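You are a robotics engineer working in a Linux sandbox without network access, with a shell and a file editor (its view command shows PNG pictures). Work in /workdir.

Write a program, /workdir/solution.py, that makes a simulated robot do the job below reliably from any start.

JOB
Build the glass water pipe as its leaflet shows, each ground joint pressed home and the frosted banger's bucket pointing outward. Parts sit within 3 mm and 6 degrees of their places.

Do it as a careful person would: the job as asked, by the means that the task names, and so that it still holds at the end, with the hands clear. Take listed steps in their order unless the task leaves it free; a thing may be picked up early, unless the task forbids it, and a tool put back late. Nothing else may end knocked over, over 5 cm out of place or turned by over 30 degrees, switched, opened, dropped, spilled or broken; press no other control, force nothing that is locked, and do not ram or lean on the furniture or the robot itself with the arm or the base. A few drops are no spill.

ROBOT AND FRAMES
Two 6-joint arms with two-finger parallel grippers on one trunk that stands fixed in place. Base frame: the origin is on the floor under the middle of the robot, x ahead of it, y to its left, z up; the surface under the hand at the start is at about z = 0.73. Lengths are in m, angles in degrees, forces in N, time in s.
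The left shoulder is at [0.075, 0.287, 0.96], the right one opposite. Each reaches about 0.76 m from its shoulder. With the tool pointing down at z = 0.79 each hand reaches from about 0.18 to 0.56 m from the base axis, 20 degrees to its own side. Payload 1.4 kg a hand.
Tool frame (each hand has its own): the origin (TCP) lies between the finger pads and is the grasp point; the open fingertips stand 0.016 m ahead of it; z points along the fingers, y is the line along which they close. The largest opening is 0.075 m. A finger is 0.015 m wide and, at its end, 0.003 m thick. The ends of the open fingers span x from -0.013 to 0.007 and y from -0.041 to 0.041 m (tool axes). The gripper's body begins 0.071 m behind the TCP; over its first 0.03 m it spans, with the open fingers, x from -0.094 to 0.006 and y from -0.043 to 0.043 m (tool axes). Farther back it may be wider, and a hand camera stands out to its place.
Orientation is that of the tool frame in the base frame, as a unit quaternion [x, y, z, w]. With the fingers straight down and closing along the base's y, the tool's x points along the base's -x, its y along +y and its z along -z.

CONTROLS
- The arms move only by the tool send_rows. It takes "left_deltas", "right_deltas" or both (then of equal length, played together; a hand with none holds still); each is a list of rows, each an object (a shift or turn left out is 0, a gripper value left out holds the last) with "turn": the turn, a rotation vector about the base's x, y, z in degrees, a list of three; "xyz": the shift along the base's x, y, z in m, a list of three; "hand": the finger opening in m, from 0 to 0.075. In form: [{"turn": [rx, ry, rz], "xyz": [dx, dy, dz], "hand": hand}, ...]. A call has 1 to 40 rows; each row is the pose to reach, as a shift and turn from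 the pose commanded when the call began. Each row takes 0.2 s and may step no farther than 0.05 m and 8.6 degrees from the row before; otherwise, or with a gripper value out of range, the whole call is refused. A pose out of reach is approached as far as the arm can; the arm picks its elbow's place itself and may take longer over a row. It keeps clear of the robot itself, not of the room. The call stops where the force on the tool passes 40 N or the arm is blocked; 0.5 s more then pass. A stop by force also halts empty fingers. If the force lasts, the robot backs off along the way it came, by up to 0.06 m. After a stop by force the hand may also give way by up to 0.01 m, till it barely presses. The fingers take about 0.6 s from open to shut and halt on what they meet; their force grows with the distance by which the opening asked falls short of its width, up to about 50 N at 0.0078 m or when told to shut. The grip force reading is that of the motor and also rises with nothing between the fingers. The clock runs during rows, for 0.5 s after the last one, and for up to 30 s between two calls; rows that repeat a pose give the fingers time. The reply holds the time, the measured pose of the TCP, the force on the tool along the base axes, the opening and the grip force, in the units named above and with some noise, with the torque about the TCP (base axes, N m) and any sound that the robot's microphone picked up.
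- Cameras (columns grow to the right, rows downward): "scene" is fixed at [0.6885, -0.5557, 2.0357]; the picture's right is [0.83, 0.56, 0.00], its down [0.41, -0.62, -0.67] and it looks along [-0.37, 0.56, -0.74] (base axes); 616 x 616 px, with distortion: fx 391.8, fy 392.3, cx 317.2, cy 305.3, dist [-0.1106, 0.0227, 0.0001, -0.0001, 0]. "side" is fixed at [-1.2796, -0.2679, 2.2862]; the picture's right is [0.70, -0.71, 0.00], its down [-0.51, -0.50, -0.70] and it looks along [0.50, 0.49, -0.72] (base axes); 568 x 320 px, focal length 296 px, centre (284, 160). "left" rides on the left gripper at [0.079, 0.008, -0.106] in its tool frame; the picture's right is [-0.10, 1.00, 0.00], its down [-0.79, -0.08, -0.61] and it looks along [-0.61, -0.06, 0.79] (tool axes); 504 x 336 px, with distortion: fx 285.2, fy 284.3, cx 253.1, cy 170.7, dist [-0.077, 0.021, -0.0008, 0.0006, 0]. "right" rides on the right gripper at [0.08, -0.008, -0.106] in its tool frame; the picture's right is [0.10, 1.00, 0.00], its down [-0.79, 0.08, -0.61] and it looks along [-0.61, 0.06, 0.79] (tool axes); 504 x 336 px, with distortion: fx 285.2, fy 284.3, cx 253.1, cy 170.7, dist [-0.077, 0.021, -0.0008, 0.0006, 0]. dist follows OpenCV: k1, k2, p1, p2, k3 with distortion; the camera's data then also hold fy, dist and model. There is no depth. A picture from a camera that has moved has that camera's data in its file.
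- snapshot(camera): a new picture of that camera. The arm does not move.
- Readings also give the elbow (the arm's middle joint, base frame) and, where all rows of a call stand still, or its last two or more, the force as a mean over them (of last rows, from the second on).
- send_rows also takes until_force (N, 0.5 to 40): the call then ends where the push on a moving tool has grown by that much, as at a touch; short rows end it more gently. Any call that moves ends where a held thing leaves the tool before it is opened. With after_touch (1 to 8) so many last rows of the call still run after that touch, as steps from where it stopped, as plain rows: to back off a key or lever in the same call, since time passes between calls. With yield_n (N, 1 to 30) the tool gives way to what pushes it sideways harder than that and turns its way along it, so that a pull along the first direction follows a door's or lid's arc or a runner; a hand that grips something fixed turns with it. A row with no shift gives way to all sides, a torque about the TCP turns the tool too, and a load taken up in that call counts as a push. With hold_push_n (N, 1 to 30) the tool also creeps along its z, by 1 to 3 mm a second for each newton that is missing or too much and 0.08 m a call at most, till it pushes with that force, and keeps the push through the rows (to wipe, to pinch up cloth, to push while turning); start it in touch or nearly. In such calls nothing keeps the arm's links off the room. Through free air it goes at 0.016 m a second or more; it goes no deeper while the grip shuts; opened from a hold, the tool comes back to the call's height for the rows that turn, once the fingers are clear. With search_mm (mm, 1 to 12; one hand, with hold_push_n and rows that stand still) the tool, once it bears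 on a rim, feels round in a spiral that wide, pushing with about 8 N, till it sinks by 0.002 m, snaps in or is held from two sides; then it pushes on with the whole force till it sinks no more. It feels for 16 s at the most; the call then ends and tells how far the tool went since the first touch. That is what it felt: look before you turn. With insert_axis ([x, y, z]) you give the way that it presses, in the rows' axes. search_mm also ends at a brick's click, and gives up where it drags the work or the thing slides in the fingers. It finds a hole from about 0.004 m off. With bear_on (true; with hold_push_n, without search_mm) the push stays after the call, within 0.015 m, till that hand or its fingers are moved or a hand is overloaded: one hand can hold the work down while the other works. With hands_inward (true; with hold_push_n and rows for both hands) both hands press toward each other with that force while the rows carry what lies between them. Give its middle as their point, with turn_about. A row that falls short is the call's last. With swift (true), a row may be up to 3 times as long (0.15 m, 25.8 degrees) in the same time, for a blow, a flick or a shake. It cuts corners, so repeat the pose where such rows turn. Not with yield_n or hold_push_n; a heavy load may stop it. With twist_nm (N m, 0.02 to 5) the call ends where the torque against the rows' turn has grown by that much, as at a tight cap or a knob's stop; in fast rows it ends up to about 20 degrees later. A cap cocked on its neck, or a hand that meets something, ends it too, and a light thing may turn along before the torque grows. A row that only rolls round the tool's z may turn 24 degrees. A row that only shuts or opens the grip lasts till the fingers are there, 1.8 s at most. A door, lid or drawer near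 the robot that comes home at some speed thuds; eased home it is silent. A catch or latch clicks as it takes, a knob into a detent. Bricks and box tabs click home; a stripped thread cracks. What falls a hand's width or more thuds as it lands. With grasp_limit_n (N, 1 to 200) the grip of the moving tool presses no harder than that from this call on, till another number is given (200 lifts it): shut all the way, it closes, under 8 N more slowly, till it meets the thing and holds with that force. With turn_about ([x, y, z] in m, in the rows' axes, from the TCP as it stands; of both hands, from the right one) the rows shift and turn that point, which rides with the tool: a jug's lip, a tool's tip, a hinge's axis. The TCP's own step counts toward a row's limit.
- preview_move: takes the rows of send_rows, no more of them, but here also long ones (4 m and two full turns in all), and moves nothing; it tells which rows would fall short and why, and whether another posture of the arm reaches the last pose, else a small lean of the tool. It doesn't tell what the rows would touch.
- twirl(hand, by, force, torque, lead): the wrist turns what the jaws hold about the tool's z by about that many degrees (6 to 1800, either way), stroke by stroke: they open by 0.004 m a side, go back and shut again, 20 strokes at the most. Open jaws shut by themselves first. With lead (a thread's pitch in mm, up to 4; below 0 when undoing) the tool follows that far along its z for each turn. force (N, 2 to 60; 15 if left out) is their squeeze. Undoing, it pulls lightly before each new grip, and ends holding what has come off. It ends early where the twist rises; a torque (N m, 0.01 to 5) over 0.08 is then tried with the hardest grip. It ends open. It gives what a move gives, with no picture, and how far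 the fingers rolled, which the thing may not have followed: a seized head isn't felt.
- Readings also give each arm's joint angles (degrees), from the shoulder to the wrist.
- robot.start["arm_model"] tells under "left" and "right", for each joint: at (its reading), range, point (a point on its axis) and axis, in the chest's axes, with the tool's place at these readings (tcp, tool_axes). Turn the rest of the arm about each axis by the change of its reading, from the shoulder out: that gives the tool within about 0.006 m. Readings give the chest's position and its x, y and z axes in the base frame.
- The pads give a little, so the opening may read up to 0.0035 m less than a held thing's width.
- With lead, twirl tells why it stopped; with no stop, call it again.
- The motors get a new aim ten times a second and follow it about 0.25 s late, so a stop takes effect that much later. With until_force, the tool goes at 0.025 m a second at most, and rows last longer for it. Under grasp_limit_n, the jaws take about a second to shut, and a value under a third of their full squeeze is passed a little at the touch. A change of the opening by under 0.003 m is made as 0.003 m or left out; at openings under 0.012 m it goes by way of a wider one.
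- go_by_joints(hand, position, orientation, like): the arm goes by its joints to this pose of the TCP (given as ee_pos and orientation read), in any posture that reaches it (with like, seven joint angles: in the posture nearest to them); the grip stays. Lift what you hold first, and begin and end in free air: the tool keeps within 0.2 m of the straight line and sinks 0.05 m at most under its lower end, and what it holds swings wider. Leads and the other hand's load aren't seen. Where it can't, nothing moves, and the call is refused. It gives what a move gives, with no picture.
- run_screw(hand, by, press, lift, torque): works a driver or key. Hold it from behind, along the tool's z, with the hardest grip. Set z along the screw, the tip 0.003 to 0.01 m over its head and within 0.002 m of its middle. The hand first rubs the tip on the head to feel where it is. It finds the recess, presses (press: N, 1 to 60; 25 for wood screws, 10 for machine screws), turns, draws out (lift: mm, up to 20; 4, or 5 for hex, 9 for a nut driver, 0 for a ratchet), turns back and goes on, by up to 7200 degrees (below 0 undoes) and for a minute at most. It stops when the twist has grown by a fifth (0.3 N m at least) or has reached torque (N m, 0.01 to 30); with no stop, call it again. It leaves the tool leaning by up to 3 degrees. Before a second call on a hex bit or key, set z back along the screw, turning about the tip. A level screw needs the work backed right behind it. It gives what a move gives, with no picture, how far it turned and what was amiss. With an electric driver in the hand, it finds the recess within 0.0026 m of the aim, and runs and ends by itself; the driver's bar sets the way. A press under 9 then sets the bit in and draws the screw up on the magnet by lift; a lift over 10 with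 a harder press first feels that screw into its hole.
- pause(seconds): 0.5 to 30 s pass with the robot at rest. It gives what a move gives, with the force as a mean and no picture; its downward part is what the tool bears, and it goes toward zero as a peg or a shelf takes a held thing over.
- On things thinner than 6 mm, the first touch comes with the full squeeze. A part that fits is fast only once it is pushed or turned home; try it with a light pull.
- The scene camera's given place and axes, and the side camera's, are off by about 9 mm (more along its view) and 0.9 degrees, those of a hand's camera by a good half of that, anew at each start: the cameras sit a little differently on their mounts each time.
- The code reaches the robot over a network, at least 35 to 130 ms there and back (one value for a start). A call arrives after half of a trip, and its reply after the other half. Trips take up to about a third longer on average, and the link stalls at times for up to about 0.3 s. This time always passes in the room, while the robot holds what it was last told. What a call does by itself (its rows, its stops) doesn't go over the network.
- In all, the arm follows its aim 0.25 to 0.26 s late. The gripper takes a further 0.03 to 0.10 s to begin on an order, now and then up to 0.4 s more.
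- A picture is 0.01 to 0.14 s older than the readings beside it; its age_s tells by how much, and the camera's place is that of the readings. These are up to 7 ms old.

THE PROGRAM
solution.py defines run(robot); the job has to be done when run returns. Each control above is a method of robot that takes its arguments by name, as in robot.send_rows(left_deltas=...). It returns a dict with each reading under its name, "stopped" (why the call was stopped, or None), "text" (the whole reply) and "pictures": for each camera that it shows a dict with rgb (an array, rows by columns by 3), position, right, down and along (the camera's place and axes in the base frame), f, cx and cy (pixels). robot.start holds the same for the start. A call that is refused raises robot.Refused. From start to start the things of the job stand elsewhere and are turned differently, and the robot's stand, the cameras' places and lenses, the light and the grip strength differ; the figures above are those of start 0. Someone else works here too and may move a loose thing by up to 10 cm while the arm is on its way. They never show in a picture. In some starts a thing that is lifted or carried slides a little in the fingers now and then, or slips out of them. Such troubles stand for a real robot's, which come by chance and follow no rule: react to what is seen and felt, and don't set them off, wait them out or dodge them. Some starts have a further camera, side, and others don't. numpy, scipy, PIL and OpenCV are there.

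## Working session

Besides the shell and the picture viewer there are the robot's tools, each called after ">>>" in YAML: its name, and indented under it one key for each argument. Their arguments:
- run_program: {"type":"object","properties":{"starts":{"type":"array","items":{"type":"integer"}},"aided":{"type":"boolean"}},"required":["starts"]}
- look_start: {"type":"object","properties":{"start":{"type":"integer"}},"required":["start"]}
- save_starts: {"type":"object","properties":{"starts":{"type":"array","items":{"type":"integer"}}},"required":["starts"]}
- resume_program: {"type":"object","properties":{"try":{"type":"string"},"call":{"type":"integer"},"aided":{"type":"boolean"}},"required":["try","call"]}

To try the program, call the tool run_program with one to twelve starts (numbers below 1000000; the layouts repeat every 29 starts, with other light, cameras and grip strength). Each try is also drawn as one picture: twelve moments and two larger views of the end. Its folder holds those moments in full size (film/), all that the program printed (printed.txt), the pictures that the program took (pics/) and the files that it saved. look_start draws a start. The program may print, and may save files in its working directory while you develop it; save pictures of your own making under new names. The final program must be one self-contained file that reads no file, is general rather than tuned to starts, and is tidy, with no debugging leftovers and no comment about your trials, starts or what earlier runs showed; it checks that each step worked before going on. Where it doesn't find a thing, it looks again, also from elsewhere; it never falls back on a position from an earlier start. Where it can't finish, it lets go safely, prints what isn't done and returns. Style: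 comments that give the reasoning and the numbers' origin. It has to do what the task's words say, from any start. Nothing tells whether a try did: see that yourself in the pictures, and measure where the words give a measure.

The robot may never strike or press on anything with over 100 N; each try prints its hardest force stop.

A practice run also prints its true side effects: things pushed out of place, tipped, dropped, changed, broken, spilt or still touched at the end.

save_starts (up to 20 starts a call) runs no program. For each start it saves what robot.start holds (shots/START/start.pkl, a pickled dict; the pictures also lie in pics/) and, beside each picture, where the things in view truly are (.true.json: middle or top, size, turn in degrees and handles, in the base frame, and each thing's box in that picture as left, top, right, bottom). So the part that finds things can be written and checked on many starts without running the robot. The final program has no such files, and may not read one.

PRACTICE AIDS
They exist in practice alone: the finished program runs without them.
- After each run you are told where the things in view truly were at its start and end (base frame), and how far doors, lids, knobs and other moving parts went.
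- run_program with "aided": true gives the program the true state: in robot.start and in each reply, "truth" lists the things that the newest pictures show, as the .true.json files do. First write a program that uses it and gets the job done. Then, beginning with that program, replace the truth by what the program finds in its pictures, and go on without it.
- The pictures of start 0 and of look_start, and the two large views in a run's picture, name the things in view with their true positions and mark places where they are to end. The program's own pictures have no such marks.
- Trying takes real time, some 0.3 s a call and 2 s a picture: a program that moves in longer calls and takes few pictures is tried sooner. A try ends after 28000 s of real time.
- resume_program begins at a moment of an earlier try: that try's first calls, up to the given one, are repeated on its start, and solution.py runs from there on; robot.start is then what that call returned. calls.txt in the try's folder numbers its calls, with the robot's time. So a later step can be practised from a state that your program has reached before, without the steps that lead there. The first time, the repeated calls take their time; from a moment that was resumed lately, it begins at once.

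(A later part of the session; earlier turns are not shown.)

View /tmp/a.png

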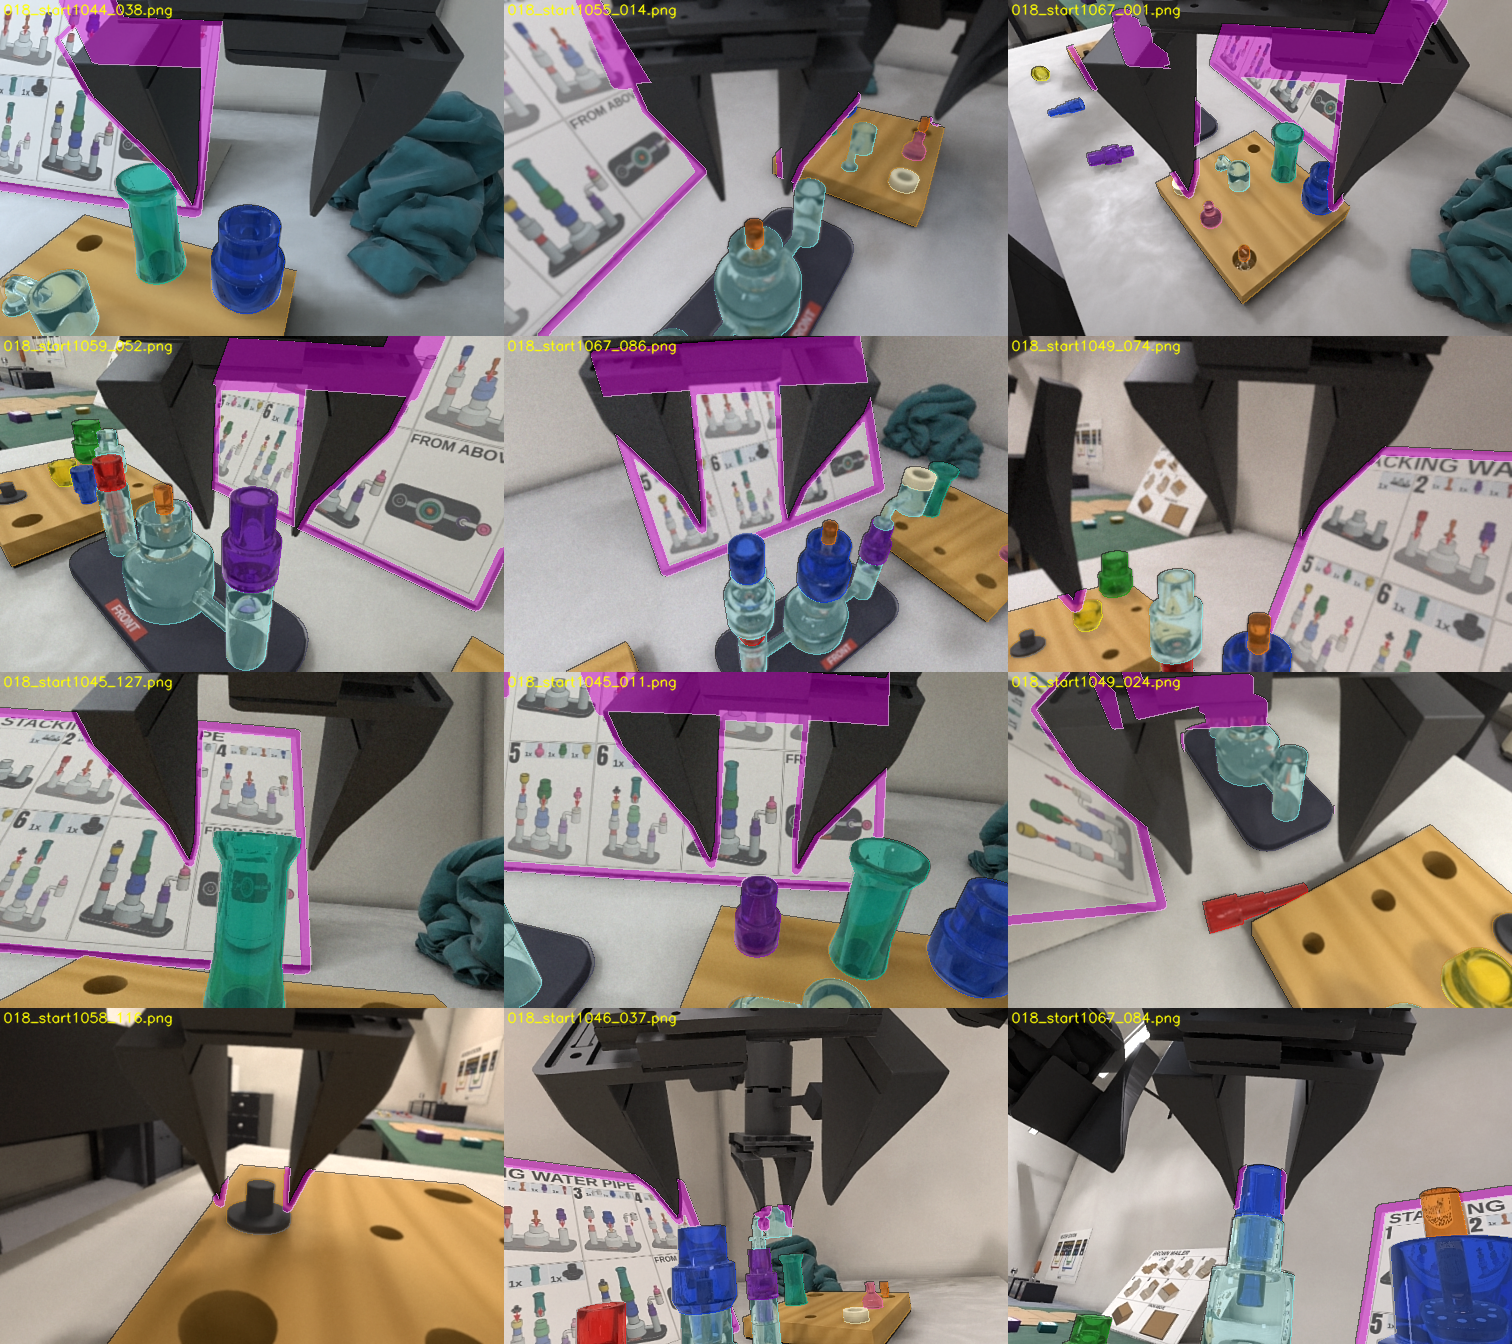

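```bash
cd /workdir && timeout 560 bash -c 'while pgrep -f "labels.py data" >/dev/null; do sleep 5; done'; cat /tmp/l1.txt /tmp/l2.txt
```

```text
018_start1044 147 150
018_start1045 159 160
018_start1046 137 140
018_start1049 158 158
018_start1050 143 143
018_start1051 170 173
018_start1055 165 165
018_start1058 143 147
018_start1059 104 105
018_start1067 144 144
018_start1068 188 191
018_start1072 180 182
```

```bash
cd /workdir && ls lab | wc -l; (nohup python3 train.py net/v3.pkl --init net/v2.pkl --minutes 60 --procs 2 --lr 0.007 --val 018_start1046 > /tmp/train3.txt 2>&1 &) ; sleep 240; cat /tmp/train3.txt; free -m
```

```text
3914
params 72615 pictures 3777 137
0.02 587 loss 0.4729 973 959 969 734 787 860 909 941 873 870 711 909 836 451 451
               total        used        free      shared  buff/cache   available
Mem:            3984         488        2395          13        1360        3496
Swap:              0           0           0
```

```bash
cd /workdir && python3 - <<'E'
def sub(f,a,b):
    s=open(f).read();assert s.count(a)==1,(f,a,s.count(a));open(f,'w').write(s.replace(a,b))
sub('src/70_task.py','''for as long as nothing sits on it."""
        for part in [part for part in self.parts if part in self.home and part.name in DROP_IN]:
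            if all(other.parent is not part for other in self.parts):
''','''for as long as nothing covers it."""
        for part in [part for part in self.parts if part in self.home and part.name in DROP_IN]:
            apart = np.array([(other.pose - part.pose)[:3, 3] for other in self.home])
            if not ((length(apart[:, :2]) < 0.02) & (apart[:, 2] > 0)).any():
''')
E
grep -h "PRINT" runs/018_*/log.txt | grep -v "bowl lid\|left \[\|no grip" ; grep -l "left the tool" runs/01[78]_*/log.txt; grep -B3 -A12 "left the tool" runs/018_start1067/log.txt | cut -c1-200 | head -60
```

```text
 817 1385.5 PRINT ABORT
 879 1453.5 PRINT ABORT
 844 1289.9 PRINT ABORT
 855 1346.4 PRINT ABORT
  67  102.6 PRINT reclaim catcher: the arm was stopped on its way
 489  673.5 PRINT banger liner: it does not go down into its socket
  57   96.2 PRINT reclaim catcher: it is not where it was
 495  728.1 PRINT round bowl: something is in the hand's way
 136  190.7 PRINT blue chamber: the arm was stopped
 238  326.2 PRINT blue chamber: the arm was stopped on its way
 596  869.5 PRINT straight mouthpiece: the arm was stopped
runs/017_start1023/log.txt
runs/017_start1029/log.txt
runs/018_start1059/log.txt
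runs/018_start1068/log.txt
runs/018_start1072/log.txt
```

```bash
cd /workdir && for r in 017_start1023 017_start1029 018_start1059 018_start1068 018_start1072; do echo "## $r"; grep -B3 -A9 "left the tool" runs/$r/log.txt | cut -c1-170 | grep -v "confirm\|route"; done | head -120
```

```text
## 017_start1023
 697 1101.5     look l 0.2s ag 0.66 err[-0.3 0.2 -0.3 0.0] tilt true 89 est 89.0
 700 1104.2     look l 0.1s ag 0.41 err[-0.4 0.3 -0.2 0.0] tilt true 89 est 88.9
 701 1105.9       play l 2 F [-0.1 -0.6  0.6] op 31.3 
 702 1108.7       play l 5 F [-0.6  0.4  0.5] op 0.0 stopped in row 5 (left hand): the held thing left the tool; the commanded pose is now the measured one
 702 1108.7 PRINT straight mouthpiece: the arm was stopped
 702 1108.7   recover straight mouthpiece
 704 1113.8 ===== bowl lid on None
 704 1113.8   examine bowl lid
 706 1116.7     look l 0.2s ag 0.00 err[0.0 0.0 -0.0] tilt true 0 est 0.0
 706 1116.7   find bowl lid False 0.0s 
 706 1116.7   VISION missed bowl lid
 708 1121.5     look l 0.2s ag 0.00 err[0.0 0.0 -0.0] tilt true 0 est 0.0
## 017_start1029
 479  740.2       settle True [-0.2 0.2 -3.4]
 481  741.8     look l 0.1s ag 0.96 err/left rack[-0.2 0.0 0.2] tilt true 0 est 0.0
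 483  744.3       play l 2 F [-0.1  0.2  0.1] op 36.3 
 484  746.3       play l 5 F [ 1.5  0.7 -0.1] op 0.0 stopped in row 5 (left hand): the held thing left the tool; the commanded pose is now the measured one
 484  746.3 PRINT green chamber: the arm was stopped
 484  746.3   recover green chamber
 486  749.7 ===== bubble cap on right rack
 486  749.7   plan 1.3s right seat merit 4.40 grip [-0.9 -1.3 43.8] w 12 pick yaw 55 pitch 14 put yaw 27 pitch 15
 486  749.7   take bubble cap
 488  753.3     look r 0.2s ag 0.89 err/right rack[-0.2 -0.3 0.2] tilt true 0 est 0.0
 491  755.8     look r 0.2s ag 0.91 err/right rack[-0.2 -0.4 0.2] tilt true 0 est 0.0
 492  757.6       play r 2 F [ 0.2 -0.3  1.1] op 10.5 
 493  759.2   present bubble cap
--
 521  792.4     look l 0.2s ag 0.89 err/left rack[-0.1 -0.1 0.2] tilt true 0 est 0.0
 523  795.0       play l 2 F [-0.2  0.2 -0.2] op 29.8 
 524  796.6   present round bowl
 525  798.5       play l 13 F [ 1.4 -2.2  0.8] op 0.0 stopped in row 5 (left hand): the held thing left the tool; the commanded pose is now the measured one
 525  798.5 PRINT round bowl: the arm was stopped on its way
 525  798.5   recover round bowl
 528  804.1 ===== green chamber on None
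 528  804.1   survey 
 532  807.6     look l+r 0.3s
 536  812.9     look l+r 0.3s
 540  817.7     look l+r 0.3s
 540  817.7   plan 2.4s left seat merit 4.80 grip [0.0 -0.0 79.0] w 37 pick yaw -1 pitch 24 put yaw -47 pitch 24
 540  817.7   take green chamber
## 018_start1059
  63   96.0     look r 0.1s ag 0.94 err[0.0 1.4 1.0 0.4] tilt true 90 est 89.5
  65   98.6       play r 2 F [0.1 0.1 0.7] op 20.1 
  66  100.2   present reclaim catcher
  67  102.6       play r 20 F [ 0.4  1.4 -1.5] op 0.0 stopped in row 8 (right hand): the held thing left the tool; the commanded pose is now the measured one
  67  102.6 PRINT reclaim catcher: the arm was stopped on its way
  67  102.6   recover reclaim catcher
  70  108.2 ===== long downstem on None
  70  108.2   examine long downstem
  72  110.5     look l 0.3s ag 0.93 err[-0.9 0.3 1.0 0.9] tilt true 85 est 83.9
  72  110.5   find long downstem True 0.5s [-1.1 0.6 1.0 -1.5]
  74  115.2     look l 0.2s ag 0.93 err[-0.2 0.4 0.2 0.7] tilt true 85 est 84.2
  74  115.2   find long downstem True 1.0s [-0.5 0.3 0.1 0.9]
  74  115.2   plan 1.4s left seat merit 3.39 grip [10.6 -0.0 74.8] w 23 pick yaw -55 pitch -9 put yaw 16 pitch 74
## 018_start1068
 131  183.3     look r 0.1s ag 0.95 err/right rack[0.6 0.4 0.1] tilt true 0 est 0.0
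 134  185.8       settle True [2.4 -0.3 2.3]
 135  187.6       play r 2 F [ 0.7  0.3 -0.3] op 37.1 
 136  190.7       play r 5 F [-0.6 -0.6 -0.2] op 0.0 stopped in row 5 (right hand): the held thing left the tool; the commanded pose is now the measured one
 136  190.7 PRINT blue chamber: the arm was stopped
 136  190.7   recover blue chamber
 139  195.4 ===== frosted banger on right rack
 139  195.4   plan 0.7s right seat merit 4.48 grip [-0.0 -17.3 44.0] w 10 pick yaw 96 pitch 5 put yaw 89 pitch 5
 139  195.4   take frosted banger
 141  199.7     look r 0.2s ag 0.90 err/right rack[-0.0 -0.3 0.0 0.7] tilt true 0 est 0.3
 145  202.9     look r 0.2s ag 0.85 err/right rack[-0.0 -0.2 0.0 0.7] tilt true 0 est 0.3
 148  206.3       play r 2 F [1.6 0.1 0.5] op 9.8 
 149  207.8   present frosted banger
--
 234  320.4     look r 0.2s ag 0.95 err/right rack[0.6 0.6 -0.2] tilt true 0 est 0.4
 236  323.1       play r 2 F [-0.8 -0.1  1. ] op 37.3 
 237  324.7   present blue chamber
 238  326.2       play r 21 F [0.  0.5 0. ] op 0.0 stopped in row 1 (right hand): the held thing left the tool; the commanded pose is now the measured one
 238  326.2 PRINT blue chamber: the arm was stopped on its way
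 238  326.2   recover blue chamber
 241  331.0 ===== blue chamber on None
 241  331.0   survey 
 245  334.5     look l+r 0.4s
 249  339.6     look l+r 0.3s
 253  344.5     look l+r 0.4s
 253  344.5   find blue chamber True 1.9s [-2.8 0.7 4.2 31.9]
 253  344.5   examine blue chamber
## 018_start1072
 591  863.2     look r 0.1s ag 0.84 err/right rack[-0.0 0.0 -0.1] tilt true 0 est 0.4
 595  867.6       play r 2 F [-0.1 -0.2  0.2] op 38.9 
 596  869.5       play r 5 F [-2.8 -1.  -0.2] op 1.2 stopped in row 5 (right hand): the held thing left the tool; the commanded pose is now the measured one
 596  869.5 PRINT straight mouthpiece: the arm was stopped
 596  869.5   recover straight mouthpiece
 600  877.0 ===== straight mouthpiece on None
 600  877.0   survey 
 604  880.6     look l+r 0.4s
 608  886.0     look l+r 0.3s
 612  890.9     look l+r 0.4s
 612  890.9   plan 0.6s right seat merit 3.52 grip [0.0 0.0 97.0] w 40 pick yaw 29 pitch 54 put yaw 35 pitch 55
 612  890.9   take straight mouthpiece
```

```bash
cd /workdir && cat t_banger.py; cat t_plan.py; cat /tmp/train3.txt; python3 - <<'E'
from devload import *
w=World();p=w.bodies['frosted banger']
for r in rest_poses(p): print(np.round(r[2,:3],2),np.round(carry(r,p.skin.mean(0))[2]*1e3,1))
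print(len(Grips(p).poses))
for n in SEATS:
    p=w.bodies[n];print(n,[int(np.round(np.arccos(r[2,2])/DEG)) for r in rest_poses(p)],len(Grips(p).poses),int(Planner.steadiness(p,frame())/DEG))
E
```

```text
from devload import *
rng=np.random.default_rng(int(sys.argv[1]));w=World();P=Planner(w)
st=load('data/015_start29.pkl')[-1]['state']
def f(T): return 'yaw %d pitch %d roll %d'%(heading(-T[:3,0]+T[:3,2])/DEG,angle_between(T[:3,2],-UP)/DEG*np.sign(-T[2,0]),np.arcsin(T[2,1])/DEG)
n='frosted banger';g=P.grips[n]
for trial in range(8):
    restore(w,st);p=w.bodies[n]
    for m in SEATS:
        b=w.bodies[m];w.put(b,w.racks[SLOTS[m][0]],w.racks[SLOTS[m][0]].pose@slot_pose(m),0*LYING)
    for m in SEATS:
        if m==n: break
        w.put(w.bodies[m],w.bodies[SEATS[m][0]],w.seat(w.bodies[m]),0*LYING)
    rack=w.racks[SLOTS[n][0]];k=trial%4
    while True:
        T=upright(rack.pose[:3,3]+np.r_[rng.uniform(-.18,.18,2),0],rng.uniform(-3.14,3.14))@rest_poses(p)[k]
        if .28<T[0,3]<.6 and T[1,3]>-.35 and min(clearance_from(b.solids,b.pose,carry(T,p.skin)).min() for b in w.known_bodies() if b is not p)>.02: break
    w.put(p,None,T,0*LYING);out='rest %d at %s head %d:'%(k,np.round(p.centre[:2],2),heading(T[:3,2])/DEG)
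    yaws=upright((0,0,0),np.arange(0,360,15)*DEG)
    for arm in w.arms.values():
        picks,_=P.rate_pick(arm,p,g.poses,g.widths);ok=np.flatnonzero(picks>-9)
        ok=ok[abs(g.poses[ok,2,1])<.3]
        out+='\n   %s picks %d'%(arm.name,len(ok))
        if not len(ok): continue
        for nm,G in(('slot',rack.pose@slot_pose(n)),('seat',w.seat(p))):
            m,_=P.rate(arm,p,G@yaws,g.poses[ok],g.widths[ok],.04,[rack,w.bodies['reclaim catcher']]);m=m+(picks+g.worths)[ok]
            i,j=np.unravel_index(m.argmax(),m.shape)
            if m.max()>-9: out+=' | %s %.1f yaws %s grip %s w%.0f %s -> %s'%(nm,m.max(),np.flatnonzero(m.max(1)>-9)*15,np.round(g.poses[ok[j],:3,3]*1e3),g.widths[ok[j]]*1e3,f(p.pose@g.poses[ok[j]]),f(G@yaws[i]@g.poses[ok[j]]))
    print(out,flush=True)
from devload import *
rng=np.random.default_rng(int(sys.argv[1]));w=World();P=Planner(w)
st=load('data/015_start29.pkl')[-1]['state']
def f(T): return 'yaw %d pitch %d'%(heading(-T[:3,0]+T[:3,2])/DEG,angle_between(T[:3,2],-UP)/DEG*np.sign(-T[2,0]))
for n in sys.argv[2:]:
  for trial in range(3):
    restore(w,st);p=w.bodies[n]
    for m in SEATS:
        b=w.bodies[m];w.put(b,w.racks[SLOTS[m][0]],w.racks[SLOTS[m][0]].pose@slot_pose(m),0*LYING)
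    for m in SEATS:
        if m==n: break
        w.put(w.bodies[m],w.bodies[SEATS[m][0]],w.seat(w.bodies[m]),0*LYING)
    rack=w.racks[SLOTS[n][0]]
    while True:
        T=upright(rack.pose[:3,3]+np.r_[rng.uniform(-.18,.18,2),0],rng.uniform(-3.14,3.14))@rest_poses(p)[0]
        if .28<T[0,3]<.6 and min(clearance_from(b.solids,b.pose,carry(T,p.skin)).min() for b in w.known_bodies() if b is not p)>.01: break
    w.put(p,None,T,0*LYING);out='%s at %s head %d:'%(n,np.round(p.centre[:2],2),heading(T[:3,2])/DEG)
    for k in range(3):
        t=time.time();m=P.next_move(p)
        if m is None: out+=' NONE';break
        out+=' [%.1fs %s %.1f %s -> %s %s]'%(time.time()-t,m.arm.name,m.merit,f(p.pose@m.grip),f(m.goal@m.grip),'seat' if m.to_seat else 'tilt %d'%(angle_between(m.goal[:3,2],UP)/DEG))
        if m.to_seat: break
        w.put(p,None,m.goal,0*LYING)
    print(out,flush=True)
params 72615 pictures 3777 137
0.02 587 loss 0.4729 973 959 969 734 787 860 909 941 873 870 711 909 836 451 451
[-0.9  -0.32 -0.3 ] 10.8
[ 0.9  -0.32 -0.3 ] 10.8
[-0.99 -0.12  0.  ] 11.4
[ 0.99 -0.12  0.  ] 11.4
[-0.38 -0.37 -0.85] 16.1
[ 0.38 -0.37 -0.85] 16.1
[-0.38 -0.84 -0.38] 17.2
[ 0.38 -0.84 -0.38] 17.2
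[0.61 0.25 0.75] 24.4
[-0.61  0.25  0.75] 24.4
[0.92 0.38 0.  ] 25.3
[-0.92  0.38  0.  ] 25.3
[-0.16  0.38  0.91] 26.4
[0.16 0.38 0.91] 26.4
[0.38 0.92 0.  ] 41.6
[-0.38  0.92 -0.  ] 41.6
3226
first diffuser [99, 0, 180] 288 29
reclaim catcher [90, 0, 180] 434 12
long downstem [84, 180, 0] 324 7
blue chamber [90, 180, 0] 443 16
frosted banger [108, 108, 90, 90, 148, 148, 112, 112, 41, 41, 90, 90, 24, 24, 90, 90] 3226 -13
small ash catcher [90, 59, 0, 180] 429 8
second diffuser [99, 0, 180] 288 29
banger liner [80, 180, 0] 320 26
short downstem [82, 180, 0] 324 9
green chamber [90, 180, 0] 443 16
bubble cap [108, 51, 0, 180] 366 18
round bowl [72, 180, 0] 324 13
bowl lid [0, 122, 180, 53, 90] 29 36
straight mouthpiece [89, 0, 180] 381 13
```

```bash
cd /workdir && cat src/30_solids.py | sed -n 1,136p | grep -n "def \|class " ; sed -n '/^class Lathe/,/def outline/p' src/30_solids.py; sed -n '/def skin/,/^$/p' src/30_solids.py; sed -n '/^def clearance_from/,/^$/p' src/30_solids.py;  sed -n 1,30p src/20_kin.py; cat /tmp/train3.txt
```

```text
5:class Lathe:
8:    def __init__(self, look, profile, pose=None):
17:    def skin(self):
25:    def outline(self, eye, spacing):
44:    def hit(self, eye, rays):
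58:    def clearance(self, points):
65:class Block:
68:    def __init__(self, look, corners, pose=None):
80:    def skin(self):
83:    def outline(self, eye, spacing):
93:    def hit(self, eye, rays):
99:    def clearance(self, points):
103:def box(look, xs, ys, zs):
107:def rod(look, start, end, radius):
112:def first_hit(solids, pose, eye, rays):
125:def clearance_from(solids, pose, points, enough=0.08):
class Lathe:
    """Solid of revolution about z, from (height, radius) pairs in mm."""

    def __init__(self, look, profile, pose=None):
        self.look, self.pose = look, frame() if pose is None else pose
        self.z, self.r = (np.array(profile, float) * MM).T
        sloped = np.flatnonzero(np.diff(self.z) > 1e-6)
        self.z0, self.z1, self.r0 = self.z[sloped], self.z[sloped + 1], self.r[sloped]
        self.slope = (self.r[sloped + 1] - self.r0) / (self.z1 - self.z0)
        self.middle = UP * (self.z[0] + self.z[-1]) / 2
        self.radius = np.hypot(self.z - self.middle[2], self.r).max()

    def skin(self):
        """Rings of points over the surface, some 10 mm apart, one of each ring on the x axis."""
        way = np.r_[0, np.cumsum(np.hypot(np.diff(self.z), np.diff(self.r)))]
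        stops = np.unique(np.concatenate([np.linspace(a, b, 2 + int((b - a) / 0.012)) for a, b in zip(way, way[1:])]))
        stops, angles = combinations(stops, np.arange(8) * np.pi / 4)
        r = np.interp(stops, way, self.r)
        return np.c_[r * np.cos(angles), r * np.sin(angles), np.interp(stops, way, self.z)]

    def outline(self, eye, spacing):
    def skin(self):
        """Rings of points over the surface, some 10 mm apart, one of each ring on the x axis."""
        way = np.r_[0, np.cumsum(np.hypot(np.diff(self.z), np.diff(self.r)))]
        stops = np.unique(np.concatenate([np.linspace(a, b, 2 + int((b - a) / 0.012)) for a, b in zip(way, way[1:])]))
        stops, angles = combinations(stops, np.arange(8) * np.pi / 4)
        r = np.interp(stops, way, self.r)
        return np.c_[r * np.cos(angles), r * np.sin(angles), np.interp(stops, way, self.z)]

    def skin(self):
        return self.corners

def clearance_from(solids, pose, points, enough=0.08):
    """Distance of each point from these solids, which stand at pose, not counted beyond enough."""
    nearest, squares = np.full(len(points), enough), np.einsum("ij,ij->i", points, points)
    for solid in solids:
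        place = pose @ solid.pose
        middle = carry(place, solid.middle)
        near = np.flatnonzero(squares - points @ (2 * middle) < (solid.radius + enough) ** 2 - middle @ middle)
        if len(near):
            nearest[near] = np.minimum(nearest[near], solid.clearance(carry(inverse(place), points[near])))
    return nearest

# ----------------------------------------------------------------------------- the arms
# Joint ranges and link lengths are those of robot.start["arm_model"], turned back to zero angles.
# side is 1 for the left arm and -1 for the right one, its mirror image.

JOINT_LOW = np.array([-148, -88, 2, -88, 2, -118]) * DEG
JOINT_HIGH = np.array([173, 118, 175, 88, 178, 118]) * DEG
ELBOW_STRAIGHT = np.arctan2(0.06, 0.245)
UPPER_ARM, FOREARM, WRIST_LINK, TOOL_LENGTH, TOOL_OFFSET = 0.264, np.hypot(0.06, 0.245), 0.074, 0.1663, 0.044
GIVE = np.array([0, 0.044, 0.05, 0.36, 0.88, 0]) * DEG  # per N m, beyond what a joint's reading shows
STIFFNESS = np.array([80, 80, 80, 10, 10, 10])  # N m per radian with which each joint follows its aim
MOST_LAG = 10 * DEG  # from about 13 degrees between a joint and its aim, the arm counts as blocked
SHOULDER = {side: np.array([0.06, 0.3 * side, 0.96]) for side in (1, -1)}


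def arm_plane(yaw):
    """The level directions along and across the upright plane in which the arm folds."""
    c, s = np.cos(yaw), np.sin(yaw)
    return np.stack([c, s, 0 * c], -1), np.stack([-s, c, 0 * c], -1)


def leaning(angle, first, second):
    return np.cos(angle)[..., None] * first + np.sin(angle)[..., None] * second


def forward(side, q):
    """Tool pose, and a point on each joint's axis with its direction."""
    q1, q2, q3, q4, q5, q6 = np.moveaxis(q, -1, 0)
    out, across = arm_plane(-side * q1)
    link, hinge = leaning(q2 + q3 + q4, UP, out), leaning(q2 + q3 + q4, out, -UP)
    z = leaning(q5, -side * across, link)
params 72615 pictures 3777 137
0.02 587 loss 0.4729 973 959 969 734 787 860 909 941 873 870 711 909 836 451 451
0.12 3561 loss 0.4802 967 952 969 699 793 863 907 937 838 901 742 885 888 306 702
```

```bash
cd /workdir && python3 - <<'E'
def sub(f,a,b):
    s=open(f).read();assert s.count(a)==1,(f,a,s.count(a));open(f,'w').write(s.replace(a,b))
f='src/55_plan.py'
sub(f,'''pitched by any angle to the cylinder's axis."""
''','''pitched by any angle to the cylinder's axis. A grip on a mere
    rim, or on what goes into the socket, only serves to turn the part over, and may give no push."""
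''')
sub(f,'''                if in_socket or abs(slope) > 0.05 or z1 - z0 < (5 if part.round else 9) * MM:
                    continue
                height, depth, pitch, spin = combinations(
                    np.linspace(z0 + 2 * MM, z1 - 2 * MM, 4), np.array([0, 6, 11]) * MM,
                    np.arange(-135, 130, 10) * DEG, [0.0] if part.round else np.arange(24) * 15 * DEG)
''','''                rim = z1 - z0 < 5 * MM
                if abs(slope) > 0.05 or z1 - z0 < 3.4 * MM or (rim or in_socket) and not part.round:
                    continue
                height, depth, pitch, spin = combinations(
                    np.linspace(z0 + 2 * MM, z1 - 2 * MM, 1 if rim else 4), np.array([0, 6, 11]) * MM,
                    np.arange(-175, 180, 10) * DEG, [0.0] if part.round else np.arange(24) * 15 * DEG)
''')
sub(f,"good = contact > 4 * MM\n","good = contact > min(4 * MM, 0.9 * (z1 - z0))\n")
sub(f,"pushes += [np.minimum(0.75 / np.maximum(lever, 1e-3), 30)]","pushes += [np.minimum(0.75 / np.maximum(lever, 1e-3), 0 if rim or in_socket else 30)]")
a=open(f).read();i=a.index("    def resting_places");j=a.index("        for rest in rests:")
a=a[:i]+'''    def resting_places(self, part):
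        """Stacks of poses for the part on the table with 25 mm to spare for rolling: in each steady rest and, on a wide
        foot, so nearly upright that it will right itself. The table begins 0.26 m before the kit's middle."""
        rests, lean = rest_poses(part), self.steadiness(part, frame()) - 12 * DEG
        rests = [rest for k, rest in enumerate(rests) if abs(rest[2, 2]) < 0.9
                 and (k == 0 or part.round and self.steadiness(part, rest) > 15 * DEG)]
        if lean > 8 * DEG or not part.round:  # the banger is caught by its bucket
            rests += [frame(-(part.skin @ axes[2]).min() * UP, axes) for axes in (np.eye(3), turn((0, lean, 0)))]
'''+a[j:]
i=a.index('        """The angle by which a standing part');j=a.index("    @staticmethod\n    def spread_out")
a=a[:i]+'''        """The angle by which a part at rest has to tip lengthwise before it falls."""
        x, _, z = carry(rest, part.skin).T
        foot = x[z < 0.5 * MM] - x.mean()
        return np.arctan2(min(foot.max(), -foot.min()), z.mean())

'''+a[j:]
open(f,'w').write(a)
sub(f,"def spread_out(grips, merit, count=8):","def spread_out(grips, merit, count):")
sub(f,"""            merit, poses = self.rate_seat(arm, part, grips.poses, grips.widths)
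""","""            merit, poses = self.rate_seat(arm, part, grips.poses, grips.widths)
            merit[grips.pushes == 0] = -np.inf
""")
sub(f,'''    def stopovers(self, part, worths):
        """The places on the table from which the part is best taken to its seat, with that move's merit."""
        grips, chosen = self.grips[part.name], []
        for places in self.resting_places(part):
            onward = np.full(len(places), -9.0)
''','''    def stopovers(self, part, worths, stacks):
        """Those of the places from which the part is best taken to its seat, with that move's merit. Where there
        is no such move, it is still some gain if the part gets nearer to upright."""
        grips, chosen = self.grips[part.name], []
        for places in stacks:
            gain = places[:, 2, 2] - part.pose[2, 2]
            onward = np.where(gain > 0.3, gain - 3, -9.0)
''')
sub(f,'''            places, onward = self.stopovers(part, worths)
            for arm in worths:
                picks, starts = self.rate_pick(arm, part, grips.poses, grips.widths)
                few = self.spread_out(grips.poses, picks + grips.worths)
                if len(few):
                    merit, goals = self.rate(arm, part, places, grips.poses[few], grips.widths[few], LIFT)
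''','''            seat, stacks = self.world.seat(part), list(self.resting_places(part))
            if not part.round:  # the banger can also wait in its socket with its bucket turned aside
                stacks.append(seat @ upright((0, 0, 0), np.r_[-120:-29:15, 30:121:15] * DEG))
            places, onward = self.stopovers(part, worths, stacks)
            for arm in worths:
                picks, starts = self.rate_pick(arm, part, grips.poses, grips.widths)
                few = self.spread_out(grips.poses, picks + grips.worths, 12 if part.round else 250)
                if len(few):
                    merit, goals = self.rate(arm, part, places, grips.poses[few], grips.widths[few], LIFT)
''')
sub(f,'''                    moves.append(self.move(merit.max(), arm, part, few[k], starts[few[k]], goals[place, k], False))
''','''                    to_seat = length((places[place] - seat)[:3, 3]) < 1 * MM
                    moves.append(self.move(merit.max(), arm, part, few[k], starts[few[k]], goals[place, k], to_seat))
''')
sub(f,'''        arm, (places, onward) = part.parent, self.stopovers(part, self.seat_worths(part))
        places = np.concatenate([places, *self.resting_places(part)])
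''','''        arm, stacks = part.parent, list(self.resting_places(part))
        places, onward = self.stopovers(part, self.seat_worths(part), stacks)
        places = np.concatenate([places, *stacks])
''')
f='src/70_task.py'
sub(f,'''        """The tool's pose that holds the part shifted from its seat as now known; a round part keeps the spin of goal."""
        seat = self.world.seat(part)
        return frame(seat[:3, 3] + shift, (goal if part.round else seat)[:3, :3]) @ inverse(part.local)
''','''        """The tool's pose that holds the part shifted from its seat as now known, with the spin of goal."""
        seat = self.world.seat(part)
        axes = seat if not part.round and self.faces_out(part, goal, 20) else goal
        return frame(seat[:3, 3] + shift, axes[:3, :3]) @ inverse(part.local)

    def faces_out(self, part, pose, degrees):
        """Whether the banger's bucket points outward at this pose; a round part has no wrong way round."""
        return part.round or abs(wrapped(heading(pose[:3, 1]) - heading(self.world.base.pose[:3, 1]))) < degrees * DEG
''')
sub(f,'''        force = 0 if self.hands.snaps > snaps else self.press_home(part, move.goal, move.push)
''','''        force = 0
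        if not self.faces_out(part, part.pose, 4):
            self.lower(part, self.world.seat(part), 2 * MM)  # once it has snapped home, it cannot be turned
        elif self.hands.snaps == snaps:
            force = self.press_home(part, move.goal, move.push)
''')
sub(f,'''        return not part.lost and length(self.miss(part)) < 3 * MM and angle_between(part.pose[:3, 2], UP) < 6 * DEG
''','''        return (not part.lost and length(self.miss(part)) < 3 * MM and angle_between(part.pose[:3, 2], UP) < 6 * DEG
                and self.faces_out(part, part.pose, 6))
''')
sub(f,"in_socket = world.in_socket(part) and part.name not in DROP_IN\n","in_socket = world.in_socket(part) and part.name not in DROP_IN and self.faces_out(part, part.pose, 4)\n")
E
cat > t_plan.py <<'E'
"""t_plan.py seed trials [parts] : can the planner bring a dropped part to its seat? (ideal execution)"""
from devload import *
rng=np.random.default_rng(int(sys.argv[1]));w=World();P=Planner(w)
sts=[load(f)[0]['state'] for f in sorted(glob.glob('data/018_*.pkl'))[:5]]
def f(T): return '%d/%d'%(heading(-T[:3,0]+T[:3,2])/DEG,angle_between(T[:3,2],-UP)/DEG*np.sign(-T[2,0]))
def stable(p): return [r for k,r in enumerate(rest_poses(p)) if (P.steadiness(p,r)>(12 if abs(r[2,2])>.9 else 4)*DEG if p.round else k<6)]
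def scene(n,rest):
    restore(w,sts[rng.integers(len(sts))]);p=w.bodies[n]
    for m in SEATS:
        b=w.bodies[m];w.put(b,w.racks[SLOTS[m][0]],w.racks[SLOTS[m][0]].pose@slot_pose(m),0*LYING)
    for m in SEATS:
        if m==n: break
        w.put(w.bodies[m],w.bodies[SEATS[m][0]],w.seat(w.bodies[m]),0*LYING)
    a,b=p.centre,w.seat(p)[:3,3]
    while True:
        xy=(a+(b-a)*rng.random()*.6+rng.normal(size=3)*.06)*(1,1,0);on=any(clearance_from(RACK,r.pose,(xy+(TABLE_Z+.02)*UP)[None])[0]<=0 for r in w.racks.values())
        T=upright(xy+(TABLE_Z+on*RACK_TOP)*UP,rng.uniform(-3.14,3.14))@rest
        if xy[0]>w.bench[0,3]-.24 and min(clearance_from(b.solids,b.pose,carry(T,p.skin)+.0006*UP).min() for b in w.known_bodies() if b is not p)>.0003: break
    w.put(p,None,T,0*LYING);return p,on
if __name__=='__main__':
  for n in sys.argv[3:] or [n for n in SEATS if n!='second diffuser']:
    for rest in stable(w.bodies[n]):
        out='%s rest %d:'%(n,np.arccos(rest[2,2])/DEG);T=0
        for trial in range(int(sys.argv[2])):
            p,on=scene(n,rest);out+='  '+'TR'[on];gap=min(clearance_from(b.solids,b.pose,carry(p.pose,p.skin)).min() for b in w.known_bodies() if b is not p and not(on and b.solids is RACK))
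            for k in range(4):
                t=time.process_time();m=P.next_move(p);T=max(T,time.process_time()-t)
                if m is None: out+=' NONE(gap %d, %.2f %.2f)'%(gap*1e3,*p.centre[:2]);break
                done=m.to_seat and(p.round or angle_between(m.goal[:3,1],w.base.pose[:3,1])<.1)
                out+='>%s%.0f'%('S' if done else 'spun' if m.to_seat else '%d:'%(angle_between(m.goal[:3,2],UP)/DEG),m.merit)
                if done: break
                g=m.goal
                if .7<g[2,2]<.999 and p.round and any(abs(r[2,2]-g[2,2])<.01 for r in rest_poses(p))==False: g=frame(np.r_[g[:2,3],TABLE_Z])
                w.put(p,w.bodies[SEATS[n][0]] if m.to_seat else None,g,0*LYING)
        print(out,' (%.0fs)'%T,flush=True)
E
time python3 t_plan.py 1 3 "bowl lid" "frosted banger"; cat /tmp/train3.txt
```

```text
bowl lid rest 0:  R>S4  R>S4  R>S4  (1s)
bowl lid rest 121:  R>26:2>S4  R>26:2>S4  R>S2  (13s)
bowl lid rest 179:  R>121:-2>S2  T>121:-2 NONE(gap 8, 0.24 0.15)  R>121:-2>S3  (12s)
bowl lid rest 53:  R>S4  R>S4  T>S4  (1s)
frosted banger rest 107:  T NONE(gap 0, 0.43 -0.07)  R>spun2>S4  R NONE(gap 26, 0.53 -0.15)  (2s)
frosted banger rest 107:  T NONE(gap 1, 0.57 -0.27)  T NONE(gap 12, 0.32 -0.19)  R>spun2>S5  (2s)
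frosted banger rest 90:  T>S3  R>0:3>S4  R>S2  (2s)
frosted banger rest 90:  R NONE(gap 9, 0.39 -0.19)  R>1:2>S4  T>spun2>S5  (2s)
frosted banger rest 147:  R>107:-2 NONE(gap 12, 0.32 0.30)  R>107:-2 NONE(gap 25, 0.22 -0.11)  R NONE(gap 33, 0.59 -0.23)  (3s)
frosted banger rest 147:  R NONE(gap 2, 0.51 -0.18)  R NONE(gap 1, 0.50 -0.24)  T NONE(gap 6, 0.45 -0.17)  (3s)
params 72615 pictures 3777 137
0.02 587 loss 0.4729 973 959 969 734 787 860 909 941 873 870 711 909 836 451 451
0.12 3561 loss 0.4802 967 952 969 699 793 863 907 937 838 901 742 885 888 306 702
real	2m29.834s
user	2m31.542s
sys	0m0.716s
```

```bash
cd /workdir && python3 - <<'E'
def sub(f,a,b):
    s=open(f).read();assert s.count(a)==1,(f,a,s.count(a));open(f,'w').write(s.replace(a,b))
f='src/55_plan.py'
sub(f,'''            seat, stacks = self.world.seat(part), list(self.resting_places(part))
            if not part.round:  # the banger can also wait in its socket with its bucket turned aside
                stacks.append(seat @ upright((0, 0, 0), np.r_[-120:-29:15, 30:121:15] * DEG))
            places, onward = self.stopovers(part, worths, stacks)
''','''            places, onward = self.stopovers(part, worths)
''')
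sub(f,'''                    to_seat = length((places[place] - seat)[:3, 3]) < 1 * MM
''','')
sub(f,"goals[place, k], to_seat))","goals[place, k], False))")
sub(f,'''        arm, stacks = part.parent, list(self.resting_places(part))
        places, onward = self.stopovers(part, self.seat_worths(part), stacks)
        places = np.concatenate([places, *stacks])
''','''        arm, (places, onward) = part.parent, self.stopovers(part, self.seat_worths(part))
        places = np.concatenate([places, *self.resting_places(part)])
''')
sub(f,'''    def stopovers(self, part, worths, stacks):
        """Those of the places from which the part is best taken to its seat, with that move's merit. Where there
        is no such move, it is still some gain if the part gets nearer to upright."""
        grips, chosen = self.grips[part.name], []
        for places in stacks:
''','''    def stopovers(self, part, worths):
        """The places on the table from which the part is best taken to its seat, with that move's merit.
        Where there is no such move, it is still some gain if the part gets nearer to upright."""
        grips, chosen = self.grips[part.name], []
        for places in self.resting_places(part):
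''')
a=open(f).read();i=a.index("    def rate_seat");j=a.index("    def rate_pick")
a=a[:i]+'''    def rate_seat(self, arm, part, grips, widths):
        """Like rate, at the part's seat. A low pitch lets the camera see the joint and spares the soft wrist.
        The banger can also be stood in its socket with its bucket turned aside, at the cost of another move."""
        spins = np.zeros(1) if part.round else np.r_[-120:-29:15, 0, 30:121:15] * DEG
        merit, poses = self.rate(arm, part, self.world.seat(part) @ upright((0, 0, 0), spins), grips, widths,
                                 CLEAR_HEIGHTS[part.name] + 0.02, [self.world.bodies[SEATS[part.name][0]]])
        pitch = angle_between(grips[:, :3, 2], -UP) * np.where(grips[:, 2, 0] < 0, 1, -1.5)
        merit -= 0.8 * abs(pitch - 12 * DEG) + 1.5 * (spins != 0)[:, None]
        return merit.max(0), poses[merit.argmax(0), np.arange(len(grips))]

'''+a[j:]
open(f,'w').write(a)
sub(f,'''        rests = [rest for k, rest in enumerate(rests) if abs(rest[2, 2]) < 0.9
                 and (k == 0 or part.round and self.steadiness(part, rest) > 15 * DEG)]
''','''        rests = [rest for k, rest in enumerate(rests) if abs(rest[2, 2]) < 0.9
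                 and (k == 0 or (self.steadiness(part, rest) > 15 * DEG if part.round else k == 1))]
''')
sub(f,"few = self.spread_out(grips.poses, worth, 14)","few = self.spread_out(grips.poses, worth, 14 if part.round else 100)")
sub(f,"12 if part.round else 250)","10 if part.round else 100)")
E
time python3 t_plan.py 1 4 "frosted banger"; cat /tmp/train3.txt
```

```text
frosted banger rest 107:  R>107:3>S3  R>107:3>S3  R>107:1>S2  R>107:3>S3  (26s)
frosted banger rest 107:  T NONE(gap 4, 0.59 -0.17)  R>spun1>S4  R NONE(gap 31, 0.51 -0.12)  R NONE(gap 4, 0.41 -0.18)  (22s)
frosted banger rest 90:  R>1:3>S4  R>107:1>S2  R>107:2>S3  T>S2  (25s)
frosted banger rest 90:  R NONE(gap 23, 0.41 -0.13)  R>spun1>S4  R>0:2>S4  R NONE(gap 9, 0.41 -0.16)  (23s)
Still running in the background as job /tmp/bash_jobs.1000/78e1f8f6a292 (pid 8570).
```

```bash
cd /workdir && kill -- -$(cat /tmp/bash_jobs.1000/78e1f8f6a292/pid); cat /tmp/train3.txt; sleep 550; cat /tmp/train3.txt | tail -3
```

```text
params 72615 pictures 3777 137
0.02 587 loss 0.4729 973 959 969 734 787 860 909 941 873 870 711 909 836 451 451
0.12 3561 loss 0.4802 967 952 969 699 793 863 907 937 838 901 742 885 888 306 702
0.22 5874 loss 0.4767 965 954 970 579 735 859 901 945 832 887 748 807 865 773 646
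0.32 7477 loss 0.4641 985 969 974 843 831 864 920 954 866 906 629 903 880 676 765
0.32 7477 loss 0.4641 985 969 974 843 831 864 920 954 866 906 629 903 880 676 765
0.42 9371 loss 0.4562 983 971 974 820 823 868 923 937 866 895 741 910 883 547 754
0.52 11937 loss 0.4404 986 967 976 875 834 891 925 956 872 918 719 890 903 813 771
```

```bash
cd /workdir && python3 - <<'E'
def sub(f,a,b):
    s=open(f).read();assert s.count(a)==1,(f,a,s.count(a));open(f,'w').write(s.replace(a,b))
f='src/55_plan.py'
sub(f,"14 if part.round else 100)","14 if part.round else 60)")
sub(f,"10 if part.round else 100)","10 if part.round else 60)")
sub(f,"count = 30 if rest[2, 2] > 0.9 else 300","count = 30 if rest[2, 2] > 0.9 else 200")
E
sleep 570; tail -2 /tmp/train3.txt
```

```text
0.52 11937 loss 0.4404 986 967 976 875 834 891 925 956 872 918 719 890 903 813 771
0.62 14658 loss 0.4279 974 943 966 790 819 859 916 952 894 884 702 909 885 569 637
```

```bash
sleep 575; tail -2 /tmp/train3.txt
```

```text
0.72 17436 loss 0.4091 985 965 976 841 848 888 922 956 897 902 728 927 864 672 745
0.82 20208 loss 0.3950 984 970 975 814 851 904 930 959 899 913 748 926 909 656 756
```

```bash
sleep 560; tail -4 /tmp/train3.txt
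```

```text
0.72 17436 loss 0.4091 985 965 976 841 848 888 922 956 897 902 728 927 864 672 745
0.82 20208 loss 0.3950 984 970 975 814 851 904 930 959 899 913 748 926 909 656 756
0.92 23058 loss 0.3789 987 973 978 861 854 888 935 960 913 920 788 929 916 803 763
end 25365 987 971 978 874 864 909 936 961 915 923 781 937 914 786 794
```

```bash
cd /workdir && python3 export.py net/v3.pkl && cat > devpush.py <<'E'
# test: in some starts press the drop-ins hard, to hear whether they snap
_press=Builder.press_home
def _hard(s,part,goal,push):
    global DROP_IN
    keep=DROP_IN
    if CUR['hard']: DROP_IN=set()
    try: r=_press(s,part,goal,min(push,18 if part.name in('banger liner','bubble cap','bowl lid') else 30))
    finally: DROP_IN=keep
    log('  pressed',part.name,'%.0f'%r,s.hands.snaps);return r
Builder.press_home=_hard
def dev_setup(b,robot): CUR['hard']=int(abs(robot.start['left_ee_pos'][0]+robot.start['right_ee_pos'][1])*1e4)%4==0;log('hard',CUR['hard'])
E
./mk.sh devtask.py devpush.py; cat devrec.py devtruth.py; ls runs/018_start1049
```

```text
71930
# ---- development recorder (not part of the final program)
import pickle,time,zlib
REC=[]
def snapshot_state(world):
    return dict(version=2,arms={s:dict(errors=a.errors.copy(),read=a.read.copy(),opening=a.opening) for s,a in world.arms.items()},
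        bodies={n:(None if b.parent is None else b.parent.name,None if b.local is None else b.local.copy(),b.missed) for n,b in world.bodies.items()})
class Spy:
    def __init__(s,robot): s._r=robot;s.start=robot.start;s.Refused=robot.Refused;s.truth={};s.see(robot.start);s.n=0;s.world=None;s.hands=None;s.tag='';s.clock=0
    def see(s,r):
        if r.get('truth') is not None: s.last_truth=r['truth']
        for t in r.get('truth') or []:
            n=t['name']
            s.truth[n]=t
    def __getattr__(s,name):
        f=getattr(s._r,name)
        def g(**k):
            before=None if s.world is None else snapshot_state(s.world)
            r=f(**k);s.see(r);s.n+=1;s.clock=r.get('clock',s.clock)
            e=dict(n=s.n,call=name,args=k,tag=s.tag,before=before,r={a:b for a,b in r.items() if a not in('pictures',)})
            if r.get('pictures'): e['pics']={c:{a:(b if a!='rgb' else cv2.imencode('.png',b)[1].tobytes()) for a,b in p.items()} for c,p in r['pictures'].items()}
            if s.hands is not None: e['aim']={a.name:np.array(p) for a,p in s.hands.aim.items()}
            REC.append(e);return r
        return g
    def save(s):
        st={a:b for a,b in s.start.items() if a!='pictures'}
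        pics={c:{a:(b if a!='rgb' else cv2.imencode('.png',b)[1].tobytes()) for a,b in p.items()} for c,p in s.start.get('pictures',{}).items() if c in('left','right')}
        pickle.dump(dict(start=st,pics=pics,rec=REC,end=None if s.world is None else snapshot_state(s.world)),open('rec.pkl','wb'))
def brief(r):
    keys=('stops so','clock','left_','right_','chest','head','left joints','right joints','hardest press')
    return ' | '.join(l for l in r['text'].split('\n') if not l.startswith(keys))
# ---- truth as a measurement (development only)
TRUE_NAME={'base':'pipe base','left rack':'first bamboo rack','right rack':'second bamboo rack','first diffuser':'honeycomb diffuser','second diffuser':'honeycomb diffuser','leaflet':'pipe leaflet'}
TRUE_MIDDLE={'base':(0,0,.0425),'left rack':(0,0,.0145),'right rack':(0,0,.0145),'frosted banger':(0,-.0245,.0275)}
def true_middle(b): return np.array(TRUE_MIDDLE.get(b.name,b.middle))
def truth_of(b,truth):
    ts=[t for t in truth or [] if t['name']==TRUE_NAME.get(b.name,b.name)]
    if ts and 'diffuser' in b.name:
        t=min(ts,key=lambda t:np.linalg.norm(t['centre']-b.centre));return t if np.linalg.norm(t['centre']-b.centre)<.12 else None
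    return ts[0] if ts else None
def truth_misfit(b,t,pose):
    m=np.array(t['centre'])-carry(pose,true_middle(b))
    if t['tilt']<=1 and abs(sum(t['foot_top_z'])/2-t['centre'][2])<.0008: m[2]=(m[2]+sum(t['foot_top_z'])-2*carry(pose,true_middle(b))[2])/3
    if not b.round and t['tilt']<20: m=np.r_[m,wrapped((t['yaw']+90)*DEG-heading(-pose[:3,1])-np.pi/2)*.06]
    if t['tilt']>4: m=np.r_[m,(t['tilt']*DEG-angle_between(pose[:3,2],UP))*.05]
    return m
def truth_update(w,bodies,truth,sigma=.45*MM,gate=None):
    for b in bodies:
        t=truth_of(b,truth) if b.known else None
        if t is None: continue
        pose=b.pose;m=truth_misfit(b,t,pose)
        J=np.array([(truth_misfit(b,t,pose@nudge(-e))-truth_misfit(b,t,pose@nudge(e)))/(2*e.max()) for e in np.diag([1e-3]*3+[.005]*3)]).T
        Hm=J@np.linalg.inv(adjoint(pose))@b.sensitivity(w.size)
        S=Hm@w.covariance@Hm.T+np.eye(len(m))*sigma**2;K=w.covariance@Hm.T@np.linalg.inv(S);d=K@m
        w.covariance=w.covariance-K@S@K.T
        for n in w.nodes: n.restore(n.save(),d[n.states])
calls.txt
film
film.png
log.txt
pics
printed.txt
rec.pkl
solution.py
```

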